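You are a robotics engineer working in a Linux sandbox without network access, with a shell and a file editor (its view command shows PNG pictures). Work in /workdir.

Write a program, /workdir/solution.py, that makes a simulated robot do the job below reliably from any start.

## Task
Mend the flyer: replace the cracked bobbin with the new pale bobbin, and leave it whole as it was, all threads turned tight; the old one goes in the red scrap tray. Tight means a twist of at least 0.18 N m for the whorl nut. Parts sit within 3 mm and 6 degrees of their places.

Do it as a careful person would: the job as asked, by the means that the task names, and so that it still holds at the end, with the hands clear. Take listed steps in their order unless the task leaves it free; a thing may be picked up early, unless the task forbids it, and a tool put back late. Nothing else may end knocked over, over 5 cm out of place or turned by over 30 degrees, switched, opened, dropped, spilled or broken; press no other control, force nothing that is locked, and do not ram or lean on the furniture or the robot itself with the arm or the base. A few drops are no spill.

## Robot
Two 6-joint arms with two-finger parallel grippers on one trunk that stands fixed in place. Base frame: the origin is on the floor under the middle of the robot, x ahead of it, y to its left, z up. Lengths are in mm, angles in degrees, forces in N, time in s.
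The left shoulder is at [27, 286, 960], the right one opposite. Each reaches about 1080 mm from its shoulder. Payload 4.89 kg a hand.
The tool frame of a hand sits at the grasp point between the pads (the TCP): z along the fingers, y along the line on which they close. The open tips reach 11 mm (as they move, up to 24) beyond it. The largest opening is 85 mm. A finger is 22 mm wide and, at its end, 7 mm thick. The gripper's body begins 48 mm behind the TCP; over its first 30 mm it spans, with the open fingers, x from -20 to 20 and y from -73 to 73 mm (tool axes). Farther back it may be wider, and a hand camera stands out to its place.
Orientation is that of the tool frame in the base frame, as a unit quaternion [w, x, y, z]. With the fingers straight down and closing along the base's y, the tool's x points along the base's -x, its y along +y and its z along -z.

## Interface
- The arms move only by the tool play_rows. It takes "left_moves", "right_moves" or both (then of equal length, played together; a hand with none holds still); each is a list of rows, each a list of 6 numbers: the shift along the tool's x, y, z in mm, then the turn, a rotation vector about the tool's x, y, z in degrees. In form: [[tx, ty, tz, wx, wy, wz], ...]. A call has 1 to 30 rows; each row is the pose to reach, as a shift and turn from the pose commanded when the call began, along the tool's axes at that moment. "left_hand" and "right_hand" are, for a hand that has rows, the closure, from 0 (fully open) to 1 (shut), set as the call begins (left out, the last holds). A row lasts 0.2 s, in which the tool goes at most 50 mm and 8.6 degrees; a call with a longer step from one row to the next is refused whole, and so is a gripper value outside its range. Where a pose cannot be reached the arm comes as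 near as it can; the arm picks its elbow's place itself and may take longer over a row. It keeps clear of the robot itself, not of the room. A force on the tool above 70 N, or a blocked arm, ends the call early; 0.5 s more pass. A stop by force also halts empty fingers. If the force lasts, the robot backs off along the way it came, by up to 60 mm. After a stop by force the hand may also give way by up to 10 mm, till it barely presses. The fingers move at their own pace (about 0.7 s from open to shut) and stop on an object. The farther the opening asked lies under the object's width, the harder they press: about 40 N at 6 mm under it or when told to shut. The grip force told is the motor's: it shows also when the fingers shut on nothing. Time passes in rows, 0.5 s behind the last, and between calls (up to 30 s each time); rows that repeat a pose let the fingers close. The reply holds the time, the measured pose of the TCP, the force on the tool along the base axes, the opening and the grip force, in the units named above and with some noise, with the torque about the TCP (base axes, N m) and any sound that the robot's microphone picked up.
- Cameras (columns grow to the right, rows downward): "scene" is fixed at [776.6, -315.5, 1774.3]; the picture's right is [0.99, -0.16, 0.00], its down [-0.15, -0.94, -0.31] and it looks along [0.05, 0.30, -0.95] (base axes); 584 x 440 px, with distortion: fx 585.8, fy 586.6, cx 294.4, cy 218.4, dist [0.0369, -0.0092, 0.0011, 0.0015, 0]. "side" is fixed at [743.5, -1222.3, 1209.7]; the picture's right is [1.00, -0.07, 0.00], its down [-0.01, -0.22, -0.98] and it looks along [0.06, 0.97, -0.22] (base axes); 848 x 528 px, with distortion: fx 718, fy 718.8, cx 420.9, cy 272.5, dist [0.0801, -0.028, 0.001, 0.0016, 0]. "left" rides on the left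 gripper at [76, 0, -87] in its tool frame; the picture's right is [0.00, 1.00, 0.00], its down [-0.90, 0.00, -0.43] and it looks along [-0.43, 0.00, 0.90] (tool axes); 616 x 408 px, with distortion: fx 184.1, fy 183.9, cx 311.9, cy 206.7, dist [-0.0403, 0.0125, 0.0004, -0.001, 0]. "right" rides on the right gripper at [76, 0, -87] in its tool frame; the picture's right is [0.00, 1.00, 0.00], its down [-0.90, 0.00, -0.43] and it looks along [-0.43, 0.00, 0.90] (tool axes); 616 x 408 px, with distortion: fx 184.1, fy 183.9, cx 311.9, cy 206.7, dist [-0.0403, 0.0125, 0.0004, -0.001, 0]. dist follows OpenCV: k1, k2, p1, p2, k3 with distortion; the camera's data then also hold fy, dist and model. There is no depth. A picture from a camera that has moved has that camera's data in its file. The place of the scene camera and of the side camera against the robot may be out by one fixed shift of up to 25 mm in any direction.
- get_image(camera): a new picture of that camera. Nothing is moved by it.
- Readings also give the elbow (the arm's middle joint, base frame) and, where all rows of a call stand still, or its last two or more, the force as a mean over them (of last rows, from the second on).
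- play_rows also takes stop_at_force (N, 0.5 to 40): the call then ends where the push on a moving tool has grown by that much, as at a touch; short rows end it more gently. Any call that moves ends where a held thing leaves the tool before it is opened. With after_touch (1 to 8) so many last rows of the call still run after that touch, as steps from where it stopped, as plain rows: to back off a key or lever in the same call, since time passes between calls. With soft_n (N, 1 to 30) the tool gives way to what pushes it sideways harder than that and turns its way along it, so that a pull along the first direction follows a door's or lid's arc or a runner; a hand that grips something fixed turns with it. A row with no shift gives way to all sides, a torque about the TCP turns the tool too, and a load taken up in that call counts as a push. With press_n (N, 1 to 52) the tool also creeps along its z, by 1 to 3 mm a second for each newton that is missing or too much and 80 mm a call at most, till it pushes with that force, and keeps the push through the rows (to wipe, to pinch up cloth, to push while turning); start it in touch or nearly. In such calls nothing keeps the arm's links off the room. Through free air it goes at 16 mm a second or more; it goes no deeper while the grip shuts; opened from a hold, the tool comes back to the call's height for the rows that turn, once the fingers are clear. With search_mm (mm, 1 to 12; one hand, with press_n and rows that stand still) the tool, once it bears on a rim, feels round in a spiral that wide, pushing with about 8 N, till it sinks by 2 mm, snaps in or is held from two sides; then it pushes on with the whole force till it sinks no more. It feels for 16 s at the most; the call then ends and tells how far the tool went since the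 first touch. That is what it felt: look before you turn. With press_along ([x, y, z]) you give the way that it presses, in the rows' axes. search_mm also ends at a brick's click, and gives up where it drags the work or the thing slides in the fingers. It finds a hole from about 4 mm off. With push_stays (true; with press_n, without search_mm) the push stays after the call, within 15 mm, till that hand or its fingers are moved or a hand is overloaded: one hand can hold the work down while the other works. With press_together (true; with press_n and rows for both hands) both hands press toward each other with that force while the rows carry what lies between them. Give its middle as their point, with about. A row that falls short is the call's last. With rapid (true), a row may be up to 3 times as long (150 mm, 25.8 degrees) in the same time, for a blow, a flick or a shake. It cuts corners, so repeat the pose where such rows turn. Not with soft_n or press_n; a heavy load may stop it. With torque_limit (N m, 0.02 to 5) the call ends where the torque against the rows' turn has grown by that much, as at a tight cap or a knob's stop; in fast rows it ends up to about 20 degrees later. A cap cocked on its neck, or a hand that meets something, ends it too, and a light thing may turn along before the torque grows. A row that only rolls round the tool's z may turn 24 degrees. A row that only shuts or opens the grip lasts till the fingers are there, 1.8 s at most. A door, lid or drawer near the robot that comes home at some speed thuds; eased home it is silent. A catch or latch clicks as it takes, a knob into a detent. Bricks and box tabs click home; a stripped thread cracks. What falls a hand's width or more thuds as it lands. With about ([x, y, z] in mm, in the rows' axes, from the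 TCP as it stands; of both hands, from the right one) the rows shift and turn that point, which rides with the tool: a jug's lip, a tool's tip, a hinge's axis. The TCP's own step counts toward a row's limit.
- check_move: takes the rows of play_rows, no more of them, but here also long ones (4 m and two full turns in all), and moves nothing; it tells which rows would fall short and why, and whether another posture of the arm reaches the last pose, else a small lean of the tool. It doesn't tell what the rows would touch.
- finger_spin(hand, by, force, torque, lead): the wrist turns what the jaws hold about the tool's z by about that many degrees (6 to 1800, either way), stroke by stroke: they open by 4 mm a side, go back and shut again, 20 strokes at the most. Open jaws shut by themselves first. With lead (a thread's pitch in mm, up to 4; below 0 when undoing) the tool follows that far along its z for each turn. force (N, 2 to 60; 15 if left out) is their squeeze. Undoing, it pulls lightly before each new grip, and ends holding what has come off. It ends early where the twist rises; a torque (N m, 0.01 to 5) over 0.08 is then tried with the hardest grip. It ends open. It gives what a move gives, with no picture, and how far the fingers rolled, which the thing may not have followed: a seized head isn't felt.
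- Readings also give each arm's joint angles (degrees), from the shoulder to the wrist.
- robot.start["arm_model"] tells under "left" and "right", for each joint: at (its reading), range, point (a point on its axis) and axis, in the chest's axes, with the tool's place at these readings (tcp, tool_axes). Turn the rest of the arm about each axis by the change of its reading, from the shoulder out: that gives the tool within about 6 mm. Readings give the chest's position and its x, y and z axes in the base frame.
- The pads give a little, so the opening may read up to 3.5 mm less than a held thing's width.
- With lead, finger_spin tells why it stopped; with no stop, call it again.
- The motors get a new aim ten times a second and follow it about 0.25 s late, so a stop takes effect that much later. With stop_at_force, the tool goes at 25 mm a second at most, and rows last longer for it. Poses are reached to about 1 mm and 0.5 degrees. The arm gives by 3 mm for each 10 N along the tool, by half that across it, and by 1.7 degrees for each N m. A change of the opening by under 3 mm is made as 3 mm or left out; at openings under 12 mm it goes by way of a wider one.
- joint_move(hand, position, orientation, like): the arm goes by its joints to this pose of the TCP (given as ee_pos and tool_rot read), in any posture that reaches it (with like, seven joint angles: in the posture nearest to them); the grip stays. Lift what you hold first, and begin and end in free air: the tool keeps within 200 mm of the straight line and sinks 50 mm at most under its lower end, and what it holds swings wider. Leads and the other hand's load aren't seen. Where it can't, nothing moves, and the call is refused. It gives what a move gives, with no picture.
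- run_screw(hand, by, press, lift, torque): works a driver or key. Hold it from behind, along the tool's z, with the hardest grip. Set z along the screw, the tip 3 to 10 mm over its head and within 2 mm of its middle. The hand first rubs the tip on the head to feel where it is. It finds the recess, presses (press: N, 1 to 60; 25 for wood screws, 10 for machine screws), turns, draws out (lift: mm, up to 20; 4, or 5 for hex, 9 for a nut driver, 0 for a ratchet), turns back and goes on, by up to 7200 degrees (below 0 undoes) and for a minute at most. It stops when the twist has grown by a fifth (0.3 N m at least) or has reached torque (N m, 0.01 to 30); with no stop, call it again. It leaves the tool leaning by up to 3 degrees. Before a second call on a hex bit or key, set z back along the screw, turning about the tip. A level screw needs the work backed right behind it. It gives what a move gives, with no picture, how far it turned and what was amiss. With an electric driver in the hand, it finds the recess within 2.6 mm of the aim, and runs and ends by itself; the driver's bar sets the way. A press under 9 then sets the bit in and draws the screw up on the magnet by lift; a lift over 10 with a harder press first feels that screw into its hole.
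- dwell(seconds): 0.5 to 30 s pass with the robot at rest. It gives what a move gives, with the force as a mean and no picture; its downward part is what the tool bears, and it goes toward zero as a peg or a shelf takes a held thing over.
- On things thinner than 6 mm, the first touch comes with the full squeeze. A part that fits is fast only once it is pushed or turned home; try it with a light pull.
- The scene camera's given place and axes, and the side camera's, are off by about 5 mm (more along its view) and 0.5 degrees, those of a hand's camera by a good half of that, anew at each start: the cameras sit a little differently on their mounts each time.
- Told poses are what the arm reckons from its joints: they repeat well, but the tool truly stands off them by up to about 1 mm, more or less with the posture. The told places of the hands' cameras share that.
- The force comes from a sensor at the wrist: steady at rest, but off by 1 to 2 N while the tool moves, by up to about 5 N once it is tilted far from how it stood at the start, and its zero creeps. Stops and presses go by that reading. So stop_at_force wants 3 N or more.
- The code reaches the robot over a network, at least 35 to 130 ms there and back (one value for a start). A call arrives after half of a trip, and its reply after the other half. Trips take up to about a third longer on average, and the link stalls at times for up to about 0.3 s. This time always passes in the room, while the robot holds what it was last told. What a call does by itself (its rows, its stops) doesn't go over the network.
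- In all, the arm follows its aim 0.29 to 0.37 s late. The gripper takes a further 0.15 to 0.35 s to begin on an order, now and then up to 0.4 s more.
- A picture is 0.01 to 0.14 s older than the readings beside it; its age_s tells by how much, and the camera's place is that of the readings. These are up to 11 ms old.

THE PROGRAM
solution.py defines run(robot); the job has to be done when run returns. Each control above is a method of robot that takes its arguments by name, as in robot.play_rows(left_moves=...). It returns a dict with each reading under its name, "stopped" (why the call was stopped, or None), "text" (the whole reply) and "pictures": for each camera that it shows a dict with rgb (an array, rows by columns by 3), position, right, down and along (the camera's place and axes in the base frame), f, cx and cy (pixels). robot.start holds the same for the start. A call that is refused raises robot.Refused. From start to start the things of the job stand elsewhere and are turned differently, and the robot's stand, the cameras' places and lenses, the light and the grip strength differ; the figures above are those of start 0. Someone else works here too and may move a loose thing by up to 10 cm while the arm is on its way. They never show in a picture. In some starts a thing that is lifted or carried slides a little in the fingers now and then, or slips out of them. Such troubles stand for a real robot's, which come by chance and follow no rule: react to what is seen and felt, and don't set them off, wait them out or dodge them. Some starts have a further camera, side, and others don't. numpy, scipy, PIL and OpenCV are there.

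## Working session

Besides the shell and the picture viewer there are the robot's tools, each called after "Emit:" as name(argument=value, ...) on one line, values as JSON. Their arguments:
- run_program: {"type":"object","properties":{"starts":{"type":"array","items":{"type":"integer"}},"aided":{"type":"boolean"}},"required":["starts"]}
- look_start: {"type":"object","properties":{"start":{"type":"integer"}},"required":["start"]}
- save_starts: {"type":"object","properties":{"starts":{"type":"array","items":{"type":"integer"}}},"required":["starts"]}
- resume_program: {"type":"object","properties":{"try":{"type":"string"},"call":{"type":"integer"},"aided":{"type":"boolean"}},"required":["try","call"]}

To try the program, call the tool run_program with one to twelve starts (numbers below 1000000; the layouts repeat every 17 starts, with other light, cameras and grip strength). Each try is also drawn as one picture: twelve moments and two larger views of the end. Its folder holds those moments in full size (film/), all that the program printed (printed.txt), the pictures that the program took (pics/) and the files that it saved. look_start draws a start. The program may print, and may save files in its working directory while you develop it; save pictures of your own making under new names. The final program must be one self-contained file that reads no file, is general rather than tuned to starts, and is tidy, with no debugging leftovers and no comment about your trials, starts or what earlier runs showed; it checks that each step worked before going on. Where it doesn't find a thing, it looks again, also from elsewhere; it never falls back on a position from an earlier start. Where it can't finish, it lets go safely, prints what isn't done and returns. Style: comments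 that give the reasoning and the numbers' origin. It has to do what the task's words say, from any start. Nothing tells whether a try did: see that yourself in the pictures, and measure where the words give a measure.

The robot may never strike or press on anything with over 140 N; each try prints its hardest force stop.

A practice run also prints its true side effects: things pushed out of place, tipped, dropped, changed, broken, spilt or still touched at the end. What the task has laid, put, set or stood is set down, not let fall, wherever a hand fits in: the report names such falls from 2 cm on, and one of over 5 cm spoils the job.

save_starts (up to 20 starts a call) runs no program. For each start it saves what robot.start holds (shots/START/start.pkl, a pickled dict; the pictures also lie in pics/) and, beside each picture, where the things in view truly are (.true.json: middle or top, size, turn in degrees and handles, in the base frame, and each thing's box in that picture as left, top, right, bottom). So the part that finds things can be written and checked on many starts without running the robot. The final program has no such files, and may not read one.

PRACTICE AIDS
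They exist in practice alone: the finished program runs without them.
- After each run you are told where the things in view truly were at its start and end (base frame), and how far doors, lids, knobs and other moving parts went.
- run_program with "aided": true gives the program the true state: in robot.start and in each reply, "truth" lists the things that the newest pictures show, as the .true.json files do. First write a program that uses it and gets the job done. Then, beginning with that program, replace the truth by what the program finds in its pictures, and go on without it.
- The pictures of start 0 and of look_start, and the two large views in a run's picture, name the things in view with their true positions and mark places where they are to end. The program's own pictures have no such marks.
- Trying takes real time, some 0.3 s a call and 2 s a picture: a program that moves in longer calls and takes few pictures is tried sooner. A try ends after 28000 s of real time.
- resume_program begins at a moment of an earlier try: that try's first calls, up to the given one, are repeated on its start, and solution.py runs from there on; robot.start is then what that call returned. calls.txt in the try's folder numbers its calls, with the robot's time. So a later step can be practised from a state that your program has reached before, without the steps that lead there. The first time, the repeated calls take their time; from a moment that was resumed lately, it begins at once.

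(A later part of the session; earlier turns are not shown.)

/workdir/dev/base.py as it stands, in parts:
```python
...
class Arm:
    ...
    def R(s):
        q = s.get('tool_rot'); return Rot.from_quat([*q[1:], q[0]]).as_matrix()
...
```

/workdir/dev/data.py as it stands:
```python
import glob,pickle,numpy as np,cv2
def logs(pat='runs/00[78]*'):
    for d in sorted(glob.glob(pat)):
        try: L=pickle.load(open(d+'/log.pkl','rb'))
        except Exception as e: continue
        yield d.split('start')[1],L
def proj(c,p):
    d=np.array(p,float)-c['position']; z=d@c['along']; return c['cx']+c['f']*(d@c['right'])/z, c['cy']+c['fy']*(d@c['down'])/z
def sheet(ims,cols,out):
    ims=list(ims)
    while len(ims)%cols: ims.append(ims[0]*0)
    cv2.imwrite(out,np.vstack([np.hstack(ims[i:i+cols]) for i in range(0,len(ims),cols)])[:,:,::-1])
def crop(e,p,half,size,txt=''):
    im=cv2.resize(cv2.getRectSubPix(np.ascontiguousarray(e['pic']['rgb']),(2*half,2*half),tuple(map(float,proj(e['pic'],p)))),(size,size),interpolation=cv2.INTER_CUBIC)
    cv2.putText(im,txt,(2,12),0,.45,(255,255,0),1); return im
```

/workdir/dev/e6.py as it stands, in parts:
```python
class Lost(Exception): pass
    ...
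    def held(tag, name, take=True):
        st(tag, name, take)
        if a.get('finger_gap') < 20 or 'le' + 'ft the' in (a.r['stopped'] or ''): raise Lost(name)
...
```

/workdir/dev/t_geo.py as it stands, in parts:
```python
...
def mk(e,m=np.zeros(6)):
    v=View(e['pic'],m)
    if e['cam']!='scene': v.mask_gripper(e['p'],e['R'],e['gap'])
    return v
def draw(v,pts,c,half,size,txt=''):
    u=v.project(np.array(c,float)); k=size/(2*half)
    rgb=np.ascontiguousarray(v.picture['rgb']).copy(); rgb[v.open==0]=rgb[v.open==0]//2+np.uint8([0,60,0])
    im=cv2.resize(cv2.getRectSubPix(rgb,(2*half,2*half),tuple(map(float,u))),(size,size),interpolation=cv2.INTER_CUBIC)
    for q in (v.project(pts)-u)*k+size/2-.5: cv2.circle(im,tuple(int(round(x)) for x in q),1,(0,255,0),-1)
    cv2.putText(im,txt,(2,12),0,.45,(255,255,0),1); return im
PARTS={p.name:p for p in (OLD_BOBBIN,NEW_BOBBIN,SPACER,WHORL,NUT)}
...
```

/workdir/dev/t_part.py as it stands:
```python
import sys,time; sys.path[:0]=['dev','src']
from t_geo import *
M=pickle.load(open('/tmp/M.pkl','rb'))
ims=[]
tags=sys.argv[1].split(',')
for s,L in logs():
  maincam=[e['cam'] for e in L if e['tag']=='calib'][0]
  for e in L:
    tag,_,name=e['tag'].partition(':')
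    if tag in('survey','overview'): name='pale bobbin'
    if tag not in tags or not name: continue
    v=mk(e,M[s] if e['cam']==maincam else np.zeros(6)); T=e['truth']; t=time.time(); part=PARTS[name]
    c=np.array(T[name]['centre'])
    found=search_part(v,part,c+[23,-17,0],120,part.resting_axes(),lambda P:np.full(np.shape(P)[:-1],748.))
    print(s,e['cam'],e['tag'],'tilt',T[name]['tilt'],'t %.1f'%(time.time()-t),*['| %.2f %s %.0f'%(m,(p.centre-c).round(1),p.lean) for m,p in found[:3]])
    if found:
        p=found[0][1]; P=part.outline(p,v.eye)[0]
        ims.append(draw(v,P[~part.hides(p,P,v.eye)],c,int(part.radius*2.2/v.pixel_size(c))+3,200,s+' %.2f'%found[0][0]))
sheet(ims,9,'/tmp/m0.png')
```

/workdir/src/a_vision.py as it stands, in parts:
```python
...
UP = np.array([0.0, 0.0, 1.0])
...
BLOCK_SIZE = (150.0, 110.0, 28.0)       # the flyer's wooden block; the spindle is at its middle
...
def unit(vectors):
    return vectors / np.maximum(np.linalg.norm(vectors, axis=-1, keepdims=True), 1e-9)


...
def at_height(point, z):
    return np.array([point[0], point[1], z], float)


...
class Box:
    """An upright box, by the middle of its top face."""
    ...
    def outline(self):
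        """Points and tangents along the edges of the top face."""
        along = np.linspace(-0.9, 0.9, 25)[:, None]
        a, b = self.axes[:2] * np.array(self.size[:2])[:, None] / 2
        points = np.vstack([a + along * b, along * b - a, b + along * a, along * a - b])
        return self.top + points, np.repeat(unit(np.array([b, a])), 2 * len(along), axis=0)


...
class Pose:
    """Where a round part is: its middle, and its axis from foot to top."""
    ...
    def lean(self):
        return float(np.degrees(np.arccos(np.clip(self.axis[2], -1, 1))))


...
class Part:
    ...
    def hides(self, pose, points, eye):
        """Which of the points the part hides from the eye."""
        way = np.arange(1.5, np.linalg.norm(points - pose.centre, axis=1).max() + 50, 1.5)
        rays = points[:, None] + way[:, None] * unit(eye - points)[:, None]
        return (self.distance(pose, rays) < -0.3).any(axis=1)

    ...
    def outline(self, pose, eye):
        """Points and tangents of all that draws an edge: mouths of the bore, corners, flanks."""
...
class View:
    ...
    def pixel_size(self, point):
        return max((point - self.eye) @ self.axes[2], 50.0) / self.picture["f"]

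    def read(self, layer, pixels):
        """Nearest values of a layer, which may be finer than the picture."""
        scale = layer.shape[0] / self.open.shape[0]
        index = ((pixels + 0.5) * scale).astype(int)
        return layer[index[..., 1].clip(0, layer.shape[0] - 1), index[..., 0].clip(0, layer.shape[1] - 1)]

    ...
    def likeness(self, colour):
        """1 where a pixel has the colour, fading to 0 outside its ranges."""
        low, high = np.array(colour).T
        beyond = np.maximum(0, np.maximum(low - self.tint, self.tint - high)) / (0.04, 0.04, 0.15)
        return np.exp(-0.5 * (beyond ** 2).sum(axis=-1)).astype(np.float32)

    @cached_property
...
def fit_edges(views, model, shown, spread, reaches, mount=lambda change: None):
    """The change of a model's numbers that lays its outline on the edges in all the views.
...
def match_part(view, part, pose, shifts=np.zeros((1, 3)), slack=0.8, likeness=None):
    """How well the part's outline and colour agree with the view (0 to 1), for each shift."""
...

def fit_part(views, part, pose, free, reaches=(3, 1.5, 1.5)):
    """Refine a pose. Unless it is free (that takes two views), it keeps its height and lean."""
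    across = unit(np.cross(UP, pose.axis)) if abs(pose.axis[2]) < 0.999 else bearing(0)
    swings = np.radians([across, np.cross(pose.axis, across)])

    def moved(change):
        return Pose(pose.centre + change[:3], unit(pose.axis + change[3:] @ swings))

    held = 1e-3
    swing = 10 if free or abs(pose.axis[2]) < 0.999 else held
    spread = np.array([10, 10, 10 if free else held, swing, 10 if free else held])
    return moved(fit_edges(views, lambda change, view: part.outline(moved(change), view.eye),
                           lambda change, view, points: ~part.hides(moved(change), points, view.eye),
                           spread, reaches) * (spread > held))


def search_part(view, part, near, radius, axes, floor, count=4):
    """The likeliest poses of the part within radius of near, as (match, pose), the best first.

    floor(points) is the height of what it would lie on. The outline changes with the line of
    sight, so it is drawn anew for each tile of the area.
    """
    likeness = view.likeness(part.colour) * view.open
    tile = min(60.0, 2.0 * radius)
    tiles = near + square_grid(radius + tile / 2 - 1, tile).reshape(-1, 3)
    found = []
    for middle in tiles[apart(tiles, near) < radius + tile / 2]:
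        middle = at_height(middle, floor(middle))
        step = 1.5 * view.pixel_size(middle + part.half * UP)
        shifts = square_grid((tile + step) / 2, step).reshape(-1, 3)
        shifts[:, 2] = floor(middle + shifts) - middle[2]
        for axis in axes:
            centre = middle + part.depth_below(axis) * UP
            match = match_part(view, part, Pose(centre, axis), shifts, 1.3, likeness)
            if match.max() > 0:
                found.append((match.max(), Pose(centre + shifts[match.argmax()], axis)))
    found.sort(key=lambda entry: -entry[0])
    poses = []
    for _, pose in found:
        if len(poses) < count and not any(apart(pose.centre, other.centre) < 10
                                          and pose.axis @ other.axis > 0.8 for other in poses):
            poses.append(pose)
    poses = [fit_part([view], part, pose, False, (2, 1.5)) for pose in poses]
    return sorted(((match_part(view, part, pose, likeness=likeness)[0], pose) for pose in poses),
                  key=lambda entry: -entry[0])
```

View /tmp/m0.png

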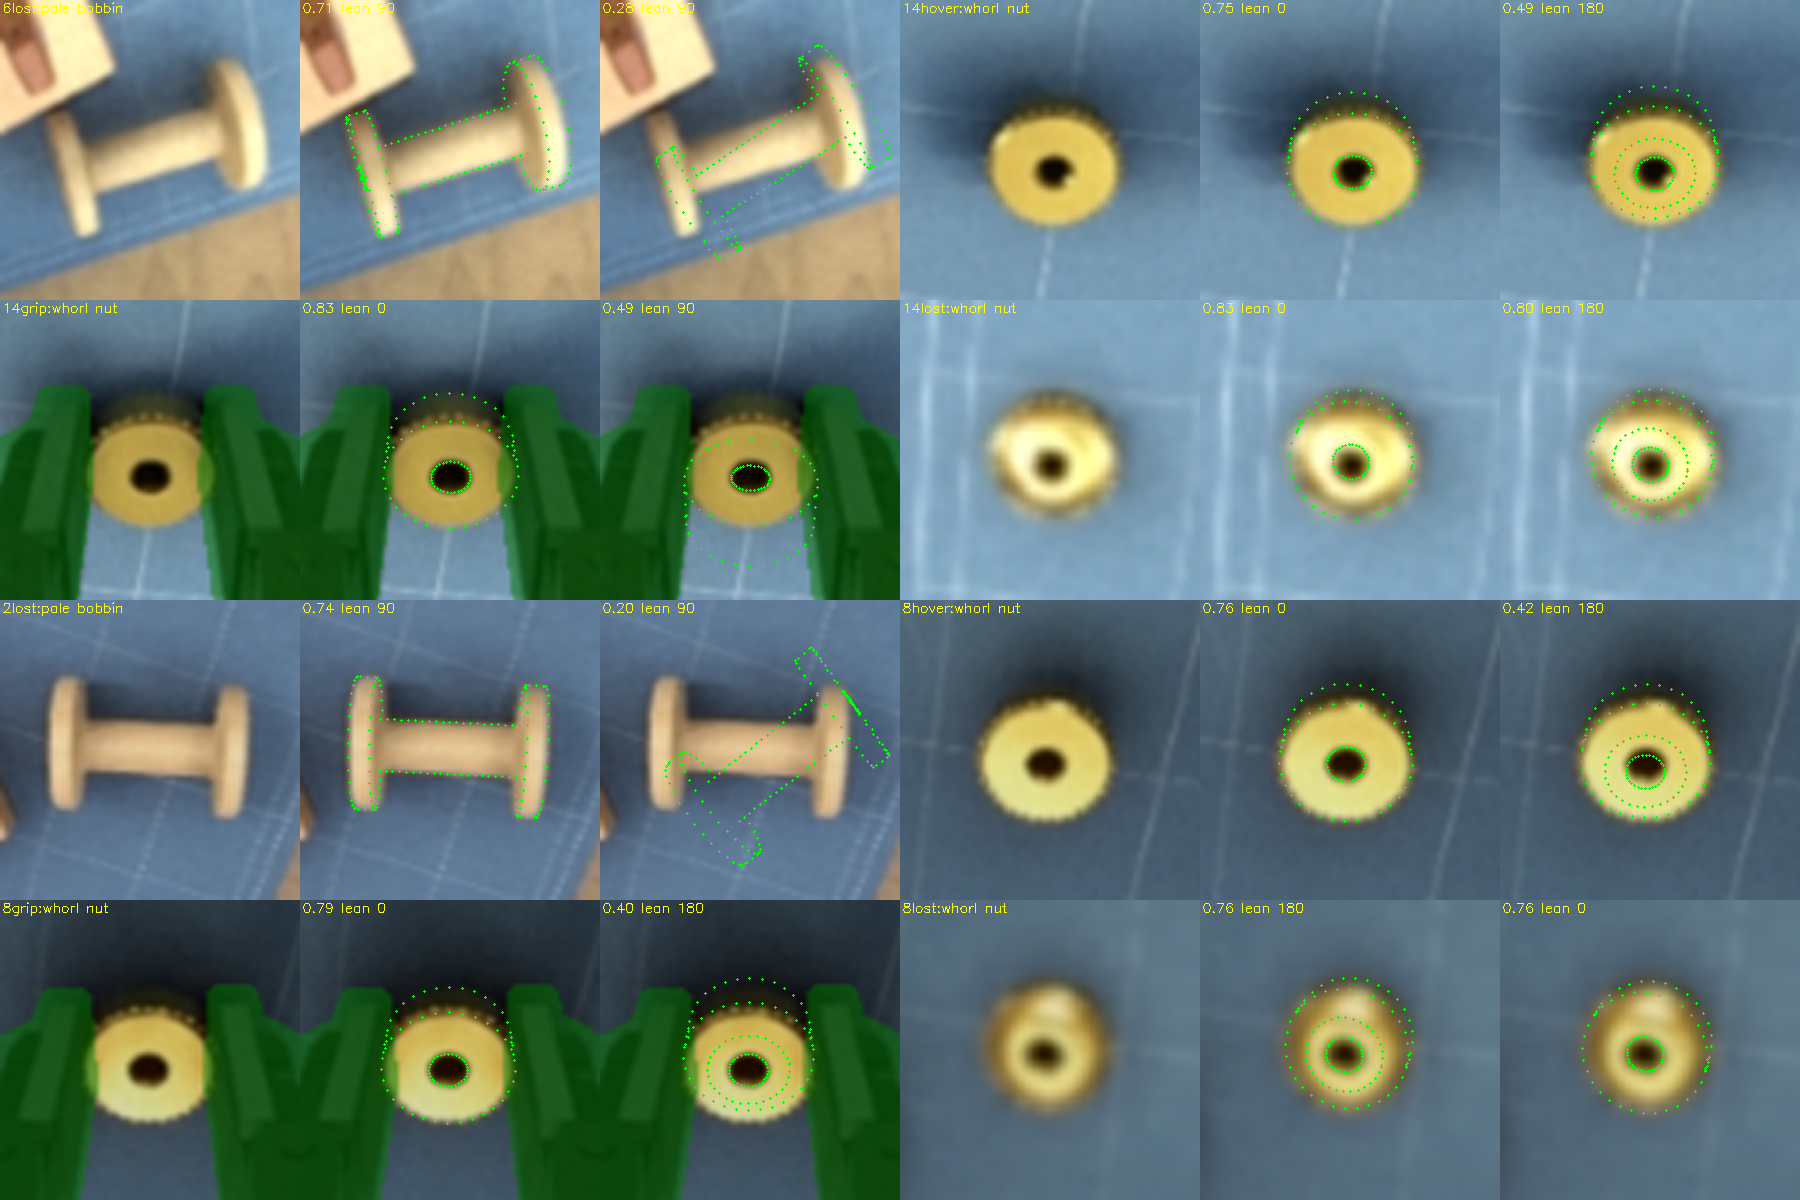

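```bash
cd /workdir && python3 - <<'EOF'
import re
p='src/a_vision.py'; s=open(p).read()
old=s[s.index('def fit_part('):s.index('def search_part(')]
new='''def fit_part(views, part, pose, shifts, swings, reaches=(3, 1.5, 1.5)):
    """Refine a pose. Each of shifts moves its middle and each of swings its axis, by as much as
    they may be off."""
    ways = np.array([[*shift, 0, 0, 0] for shift in shifts] + [[0, 0, 0, *swing] for swing in swings])

    def moved(change):
        return Pose(pose.centre + change @ ways[:, :3], unit(pose.axis + change @ ways[:, 3:]))

    return moved(fit_edges(views, lambda change, view: part.outline(moved(change), view.eye),
                           lambda change, view, points: ~part.hides(moved(change), points, view.eye),
                           np.ones(len(ways)), reaches))


def fit_resting(views, part, pose, reaches=(3, 1.5, 1.5)):
    """Refine a pose that keeps its height and its lean."""
    return fit_part(views, part, pose, 10 * np.eye(3)[:2], [0.2 * np.cross(UP, pose.axis)], reaches)


'''
s=s.replace(old,new).replace("fit_part([view], part, pose, False, (2, 1.5))","fit_resting([view], part, pose, (2, 1.5))")
s=s.replace('''        return np.exp(-0.5 * (beyond ** 2).sum(axis=-1)).astype(np.float32)
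''','''        if high[2] > 0.6:       # a light thing may be burnt out, and then shows no colour
            beyond[self.image[..., 1] > 245] = 0
        return np.exp(-0.5 * (beyond ** 2).sum(axis=-1)).astype(np.float32)
''')
open(p,'w').write(s)
EOF
cat > dev/t_hold.py <<'EOF'
import sys,time; sys.path[:0]=['dev','src']
from t_geo import *
from collections import defaultdict
M=pickle.load(open('/tmp/M.pkl','rb'))
S=defaultdict(list)
for s,L in logs():
  maincam=[e['cam'] for e in L if e['tag']=='calib'][0]
  T0=L[0]['truth']; c0=np.array(T0['whorl nut']['centre']); f0=np.array(T0['spinning flyer']['centre']); ref=[]
  for e in L:
    tag,_,name=e['tag'].partition(':')
    if e['cam']!=maincam: continue
    T=e['truth']
    if tag in('calib','over','placed') or (tag=='hover' and T[name]['centre'][2]>800):
        v=mk(e,M[s]); c=c0+np.array(T['spinning flyer']['centre'])-f0; yaw=T['spinning flyer']['yaw']
        things=[(p,Pose(np.array(T[n]['centre']),UP)) for n,p in PARTS.items()]
        x=fit_edges([v],lambda x,v:Box(at_height(c,776.5)+np.r_[x[:2],0],yaw+x[2],BLOCK_SIZE).outline(),lambda x,v,P:~np.any([p.hides(q,P,v.eye) for p,q in things],axis=0),np.array([5,5,3.]),(3,1.5,1.5))
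        if tag=='calib': ref.append(x[:2])
        else: S['block '+e['tag']].append(np.r_[x[:2]-np.mean(ref,0),0]@e['R'])
    if tag in('grip','over'):
        v=mk(e,M[s]); part=PARTS[name]; c=np.array(T[name]['centre']); R=e['R']
        if tag=='grip':
            if c[2]>800: continue
            p=fit_resting([v],part,Pose(c,UP)); held=Pose((p.centre-e['p'])@R,UP@R); S['grip y, x-truth '+name].append([held.centre[1],(p.centre-c)@R[:,0],match_part(v,part,p)[0]])
        if T[name]['tilt']>5: continue
        p0=Pose(e['p']+R@held.centre,R@held.axis)
        p=fit_part([v],part,p0,R.T*[[3],[1],[3]],[.1*R[:,0]],(4,2,1.5,1.5))
        d=np.r_[(p.centre-p0.centre)@R,np.degrees((p.axis-p0.axis)@R[:,0])]
        if tag=='grip': d0=d; S['free at grip '+name].append(d)
        else:
            S['over-grip '+name].append(np.r_[d-d0,match_part(v,part,p)[0]])
            if np.abs(d-d0).max()>1.2: print(s,name,d-d0)
for k in sorted(S): a=np.array(S[k]); print(k,len(a),'mean',a.mean(0),'sd',a.std(0),'min',a.min(0),'max',a.max(0))
EOF
python3 dev/t_hold.py; python3 dev/t_part.py survey,overview | cut -c1-120
```

```text
3 grooved whorl [ 1.39  0.18 -1.48 -1.64]
4 nylon spacer [-0.06 -0.4   0.12 -1.82]
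5 nylon spacer [-0.21 -0.38 -0.55  4.74]
5 grooved whorl [ 0.05  0.01 -0.86 -4.59]
0 nylon spacer [ 0.14  0.54 -0.21 -2.54]
10 grooved whorl [ 1.42 -0.3  -4.28 -1.98]
12 nylon spacer [ 0.39 -0.13 -0.86 -2.67]
13 nylon spacer [ 0.51 -0.25 -0.48  1.53]
15 nylon spacer [-0.02  0.46  0.74  3.01]
15 grooved whorl [-1.23  0.43  1.21 -2.08]
3 scene survey tilt 0 t 2.1 | 0.89 [ 0.9 -1.4  0. ] 0 | 0.51 [-23.2 -25.3   0. ] 0 | 0.43 [ -54.2 -140.     0. ] 0
3 right overview tilt 0 t 1.6 | 0.41 [141.4 -15.9 -12. ] 90 | 0.38 [  17.8 -154.1    0. ] 0 | 0.35 [142.6  74.4 -12. ] 9
4 scene survey tilt 0 t 2.0 | 0.88 [10.5 -7.8  0. ] 0 | 0.44 [148.1 -70.5 -12. ] 90 | 0.41 [127.  -71.3 -12. ] 90
4 right overview tilt 0 t 2.1 | 0.86 [-0.4  0.8  0. ] 0 | 0.40 [151.7 -47.1 -12. ] 90 | 0.34 [ -32.4 -120.1  -12. ] 90
5 scene survey tilt 0 t 1.7 | 0.76 [-3.  13.6  0. ] 0 | 0.37 [ 53.4 123.  -12. ] 90 | 0.32 [  9.8  36.1 -12. ] 90
5 left overview tilt 0 t 2.1 | 0.77 [ 0.5 -0.3  0. ] 0 | 0.29 [173.6  51.5 -12. ] 90 | 0.25 [-17.2  18.4 -12. ] 90
6 scene survey tilt 0 t 1.8 | 0.90 [12.2  1.5  0. ] 0 | 0.39 [121.9 -71.  -12. ] 90 | 0.36 [170.   32.3 -12. ] 90
6 right overview tilt 0 t 2.0 | 0.85 [-0.4 -0.3  0. ] 0 | 0.49 [ 93.  115.5 -12. ] 90 | 0.43 [  7.3  19.9 -12. ] 90
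0 scene survey tilt 0 t 2.3 | 0.80 [10.4 14.8  0. ] 0 | 0.41 [  0.3 127.7 -12. ] 90 | 0.41 [-88.  -77.9   0. ] 0
0 right overview tilt 0 t 1.7 | 0.81 [-0.8  0.6  0. ] 0 | 0.43 [ 12.8  17.3 -12. ] 90 | 0.37 [-30.3 -95.6   0. ] 0
10 scene survey tilt 0 t 1.6 | 0.88 [-9.2  3.2  0. ] 0 | 0.34 [-30.2  73.1 -12. ] 90 | 0.33 [ -0.8  23.2 -12. ] 90
10 right overview tilt 0 t 1.8 | 0.87 [-0.6  0.2  0. ] 0 | 0.37 [ -2.7  21.3 -12. ] 90 | 0.33 [-14.9  89.1 -12. ] 90
11 scene survey tilt 0 t 1.7 | 0.91 [-0.6 15.   0. ] 0 | 0.46 [-35.5  84.  -12. ] 90 | 0.43 [ 75.5 -25.3 -12. ] 90
11 right overview tilt 0 t 1.6 | 0.42 [ 54.8 -63.6 -12. ] 90 | 0.40 [103.2  64.3 -12. ] 90 | 0.38 [132.9 -18.4 -12. ] 90
12 scene survey tilt 0 t 2.1 | 0.87 [3.4 3.5 0. ] 0 | 0.49 [111.9 121.8 -12. ] 90 | 0.46 [-11.3 -14.  -12. ] 90
12 right overview tilt 0 t 1.7 | 0.91 [0.5 0.2 0. ] 0 | 0.53 [-4.7 -6.1  0. ] 0 | 0.50 [ -39.3 -133.2    0. ] 0
13 scene survey tilt 0 t 2.4 | 0.89 [10.3  4.5  0. ] 0 | 0.44 [161.4 -18.4 -12. ] 90 | 0.37 [176.3 -14.8 -12. ] 90
13 left overview tilt 0 t 2.6 | 0.91 [0.4 1.  0. ] 0 | 0.32 [  44.1 -165.6  -12. ] 90 | 0.31 [155.4 -32.  -12. ] 90
14 scene survey tilt 0 t 1.9 | 0.85 [ 7.4 12.3  0. ] 0 | 0.42 [ 107.7 -162.1  -12. ] 90 | 0.40 [159.6  57.9 -12. ] 90
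14 left overview tilt 0 t 2.8 | 0.88 [ 1.  -1.3  0. ] 0 | 0.40 [165.7  70.2 -12. ] 90 | 0.37 [ 12.8   9.7 -12. ] 90
15 scene survey tilt 0 t 2.6 | 0.90 [8.4 2.  0. ] 0 | 0.49 [  98.6 -122.5  -12. ] 90 | 0.42 [ 78.7 101.2 -12. ] 90
15 right overview tilt 0 t 2.2 | 0.92 [-0.5  0.   0. ] 0 | 0.41 [120.5 -84.1 -12. ] 90 | 0.36 [ 94.4 135.3 -12. ] 90
16 scene survey tilt 0 t 1.6 | 0.89 [-6.5  7.3  0. ] 0 | 0.46 [ 78.3  13.5 -12. ] 90 | 0.39 [ 68.2  31.  -12. ] 90
16 left overview tilt 0 t 2.9 | 0.87 [-2.4  0.2  0. ] 0 | 0.33 [ -3.7  15.  -12. ] 90 | 0.28 [171.5   1.6 -12. ] 90
2 scene survey tilt 0 t 2.2 | 0.90 [-5.2 -2.8  0. ] 0 | 0.41 [ 15.   17.4 -12. ] 90 | 0.36 [168.3 -31.4 -12. ] 90
2 left overview tilt 0 t 2.0 | 0.87 [-2.3  0.7  0. ] 0 | 0.46 [163.9 -36.4 -12. ] 90 | 0.45 [ -11.4 -118.6  -12. ] 90
7 scene survey tilt 0 t 2.2 | 0.85 [11.9 16.3  0. ] 0 | 0.39 [174.5  60.  -12. ] 90 | 0.39 [153.8  -7.8 -12. ] 90
7 right overview tilt 0 t 1.7 | 0.82 [ 1.8 -0.5  0. ] 0 | 0.34 [  7.4  19.7 -12. ] 90 | 0.31 [ 54.4  62.8 -12. ] 90
8 scene survey tilt 0 t 1.8 | 0.88 [-1.1 11.6  0. ] 0 | 0.43 [123.1 -45.5 -12. ] 90 | 0.40 [ 82.4  -3.8 -12. ] 90
8 right overview tilt 0 t 1.4 | 0.41 [126.   35.8 -12. ] 90 | 0.37 [145.1 -56.3 -12. ] 90 | 0.34 [159.2 -18.4 -12. ] 90
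9 scene survey tilt 0 t 2.4 | 0.91 [-2.5 -0.2  0. ] 0 | 0.41 [   4.1 -166.   -12. ] 90 | 0.40 [109.5 130.9 -12. ] 90
9 right overview tilt 0 t 1.7 | 0.79 [2.8 1.1 0. ] 0 | 0.53 [ 38.5  86.  -12. ] 90 | 0.41 [  8.4  21.1 -12. ] 90Traceback (most recent call last):
  File "/workdir/dev/t_hold.py", line 15, in <module>
    things=[(p,Pose(np.array(T[n]['centre']),UP)) for n,p in PARTS.items()]
                             ~^^^
KeyError: 'nylon spacer'
```

```bash
cd /workdir && sed -i "s/for n,p in PARTS.items()\]/for n,p in PARTS.items() if n in T]/; s/if np.abs(d-d0).max()>1.2: print(s,name,d-d0)/pass/" dev/t_hold.py && python3 dev/t_hold.py
```

```text
block hover:cracked bobbin 15 mean [ 0.19 -0.11 -0.  ] sd [0.56 0.5  0.  ] min [-0.76 -0.82 -0.01] max [1.18 0.76 0.  ]
block hover:grooved whorl 15 mean [ 0.14 -0.15 -0.  ] sd [0.53 0.5  0.  ] min [-0.66 -0.99 -0.01] max [1.11 0.62 0.01]
block hover:nylon spacer 15 mean [ 0.09 -0.12 -0.  ] sd [0.53 0.57 0.  ] min [-0.89 -0.91 -0.01] max [0.97 0.99 0.  ]
block over:grooved whorl 13 mean [ 0.26 -0.07  0.  ] sd [0.57 0.57 0.  ] min [-0.77 -1.   -0.01] max [1.21 0.89 0.01]
block over:nylon spacer 13 mean [ 0.19  0.01 -0.  ] sd [0.51 0.52 0.  ] min [-0.67 -0.72 -0.01] max [0.96 0.93 0.  ]
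block over:pale bobbin 11 mean [-0.14 -0.03  0.02] sd [0.51 0.49 0.06] min [-0.81 -0.76 -0.01] max [0.86 0.69 0.22]
block over:whorl nut 11 mean [ 0.32 -0.17 -0.  ] sd [0.42 0.6  0.  ] min [-0.41 -1.04 -0.01] max [0.97 0.88 0.  ]
block placed:grooved whorl 13 mean [ 0.26 -0.04  0.  ] sd [0.51 0.57 0.  ] min [-0.81 -1.09 -0.  ] max [1.08 0.96 0.01]
block placed:nylon spacer 13 mean [ 0.14 -0.04 -0.  ] sd [0.52 0.56 0.  ] min [-0.87 -0.78 -0.  ] max [1.   0.91 0.  ]
block placed:pale bobbin 10 mean [0.12 0.03 0.  ] sd [0.41 0.65 0.01] min [-0.6  -0.85 -0.  ] max [0.81 1.03 0.02]
block placed:whorl nut 11 mean [ 0.24 -0.04 -0.  ] sd [0.39 0.54 0.  ] min [-0.39 -0.96 -0.  ] max [0.85 0.91 0.  ]
free at grip grooved whorl 13 mean [-1.2  -0.    1.49  0.06] sd [1.08 0.23 1.27 1.93] min [-4.25 -0.48  0.05 -2.43] max [-0.11  0.39  4.86  4.39]
free at grip nylon spacer 13 mean [-1.29  0.03  1.82  1.37] sd [0.73 0.13 0.95 1.37] min [-2.59 -0.23  0.47 -0.91] max [-0.21  0.3   3.49  3.3 ]
free at grip pale bobbin 12 mean [-0.17 -0.02  0.37 -0.1 ] sd [0.3  0.04 0.46 0.18] min [-0.46 -0.1  -0.65 -0.48] max [0.45 0.04 0.74 0.11]
free at grip whorl nut 13 mean [-0.48  0.03  0.92 -2.53] sd [0.33 0.05 0.42 0.75] min [-1.07 -0.05  0.25 -3.46] max [ 0.04  0.13  1.75 -0.63]
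grip y, x-truth grooved whorl 13 mean [-0.07 -0.23  0.74] sd [0.32 0.51 0.06] min [-0.52 -0.88  0.63] max [0.47 1.12 0.84]
grip y, x-truth nylon spacer 13 mean [ 0.03 -0.48  0.82] sd [0.21 0.38 0.05] min [-0.19 -1.35  0.72] max [0.56 0.1  0.91]
grip y, x-truth pale bobbin 12 mean [-0.12  0.06  0.78] sd [0.37 0.52 0.03] min [-0.82 -1.33  0.74] max [0.49 0.7  0.82]
grip y, x-truth whorl nut 13 mean [ 0.02 -0.63  0.82] sd [0.28 0.43 0.06] min [-0.35 -1.44  0.72] max [0.79 0.05 0.92]
over-grip grooved whorl 13 mean [ 0.16 -0.04 -0.55 -1.27  0.75] sd [1.09 0.25 1.63 1.4  0.04] min [-1.26 -0.48 -4.28 -4.59  0.66] max [2.44 0.43 1.57 0.36 0.8 ]
over-grip nylon spacer 13 mean [ 0.14 -0.05 -0.24 -0.24  0.78] sd [0.5  0.37 0.71 2.13 0.06] min [-1.08 -0.59 -1.8  -2.67  0.67] max [0.94 0.65 1.08 4.74 0.86]
over-grip pale bobbin 10 mean [-0.09  0.06  0.04  0.09  0.72] sd [0.38 0.19 0.38 0.16 0.07] min [-0.62 -0.3  -0.51 -0.12  0.61] max [0.4  0.3  0.67 0.37 0.82]
over-grip whorl nut 11 mean [-0.06 -0.13  0.07 -0.41  0.88] sd [0.32 0.28 0.49 0.63 0.05] min [-0.78 -0.52 -0.8  -2.13  0.77] max [0.25 0.35 0.86 0.43 0.94]
```

```bash
cd /workdir && cat > dev/t_shape.py <<'EOF'
import sys,time; sys.path[:0]=['dev','src']
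from t_geo import *
from dataclasses import replace
from collections import defaultdict
M=pickle.load(open('/tmp/M.pkl','rb'))
S=defaultdict(list); ims=[]
for s,L in logs():
  maincam=[e['cam'] for e in L if e['tag']=='calib'][0]
  for e in L:
    tag,_,name=e['tag'].partition(':')
    if e['cam']!=maincam or tag not in('grip','hover','over') or 'cracked' in name: continue
    T=e['truth']; c=np.array(T[name]['centre'])
    if (c[2]>800 and tag!='over') or T[name]['tilt']>3: continue
    v=mk(e,M[s]); part=PARTS[name]
    p=fit_resting([v],part,Pose(c,UP))
    def shape(x): return replace(part,bore=part.bore+x[2],steps=tuple((a,b,r+d) for (a,b,r),d in zip(part.steps,x[3:])))
    pose=lambda x:Pose(p.centre+np.r_[x[:2],0],UP)
    x=fit_edges([v],lambda x,v:shape(x).outline(pose(x),v.eye),lambda x,v,P:~shape(x).hides(pose(x),P,v.eye),np.full(3+len(part.steps),3.),(2,1.5,1.5))
    S[name+' '+tag].append(x)
    if name=='grooved whorl' and s in('3','10','12'):
        P=shape(x).outline(pose(x),v.eye)[0]; h=int(part.radius*1.5/v.pixel_size(c))
        ims.append(draw(v,P[~part.hides(p,P,v.eye)],c,h,480,s))
for k in sorted(S): a=np.array(S[k]); print(k,len(a),'mean',a.mean(0)[2:],'sd',a.std(0))
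sheet(ims,3,'/tmp/m0.png')
EOF
python3 dev/t_shape.py
```

```text
grooved whorl grip 13 mean [ 0.05  0.01 -0.49] sd [0.22 0.26 0.4  0.28 0.37]
grooved whorl hover 14 mean [-0.13 -0.31 -0.79] sd [0.12 0.1  0.28 0.19 0.25]
grooved whorl over 13 mean [ 0.02 -0.36 -0.56] sd [0.09 0.2  0.37 0.26 0.38]
nylon spacer grip 13 mean [-0.19 -0.13] sd [0.1  0.2  0.22 0.19]
nylon spacer hover 13 mean [-0.42 -0.07] sd [0.07 0.07 0.22 0.13]
nylon spacer over 13 mean [ 0.04 -0.27] sd [0.1  0.14 0.32 0.14]
pale bobbin grip 12 mean [-0.1   0.04  0.03 -0.19] sd [0.07 0.04 0.09 0.17 0.21 0.19]
pale bobbin hover 14 mean [-0.12 -0.02  0.05 -0.08] sd [0.05 0.03 0.11 0.1  0.19 0.13]
pale bobbin over 10 mean [-0.12 -0.07 -0.1  -0.2 ] sd [0.12 0.09 0.1  0.36 0.66 0.14]
whorl nut grip 13 mean [ 0.01 -0.   -0.46] sd [0.06 0.06 0.11 0.   0.11]
whorl nut hover 13 mean [-0.19  0.   -0.71] sd [0.16 0.13 0.21 0.   0.1 ]
whorl nut over 11 mean [ 0.04  0.   -0.5 ] sd [0.06 0.04 0.09 0.   0.12]
```

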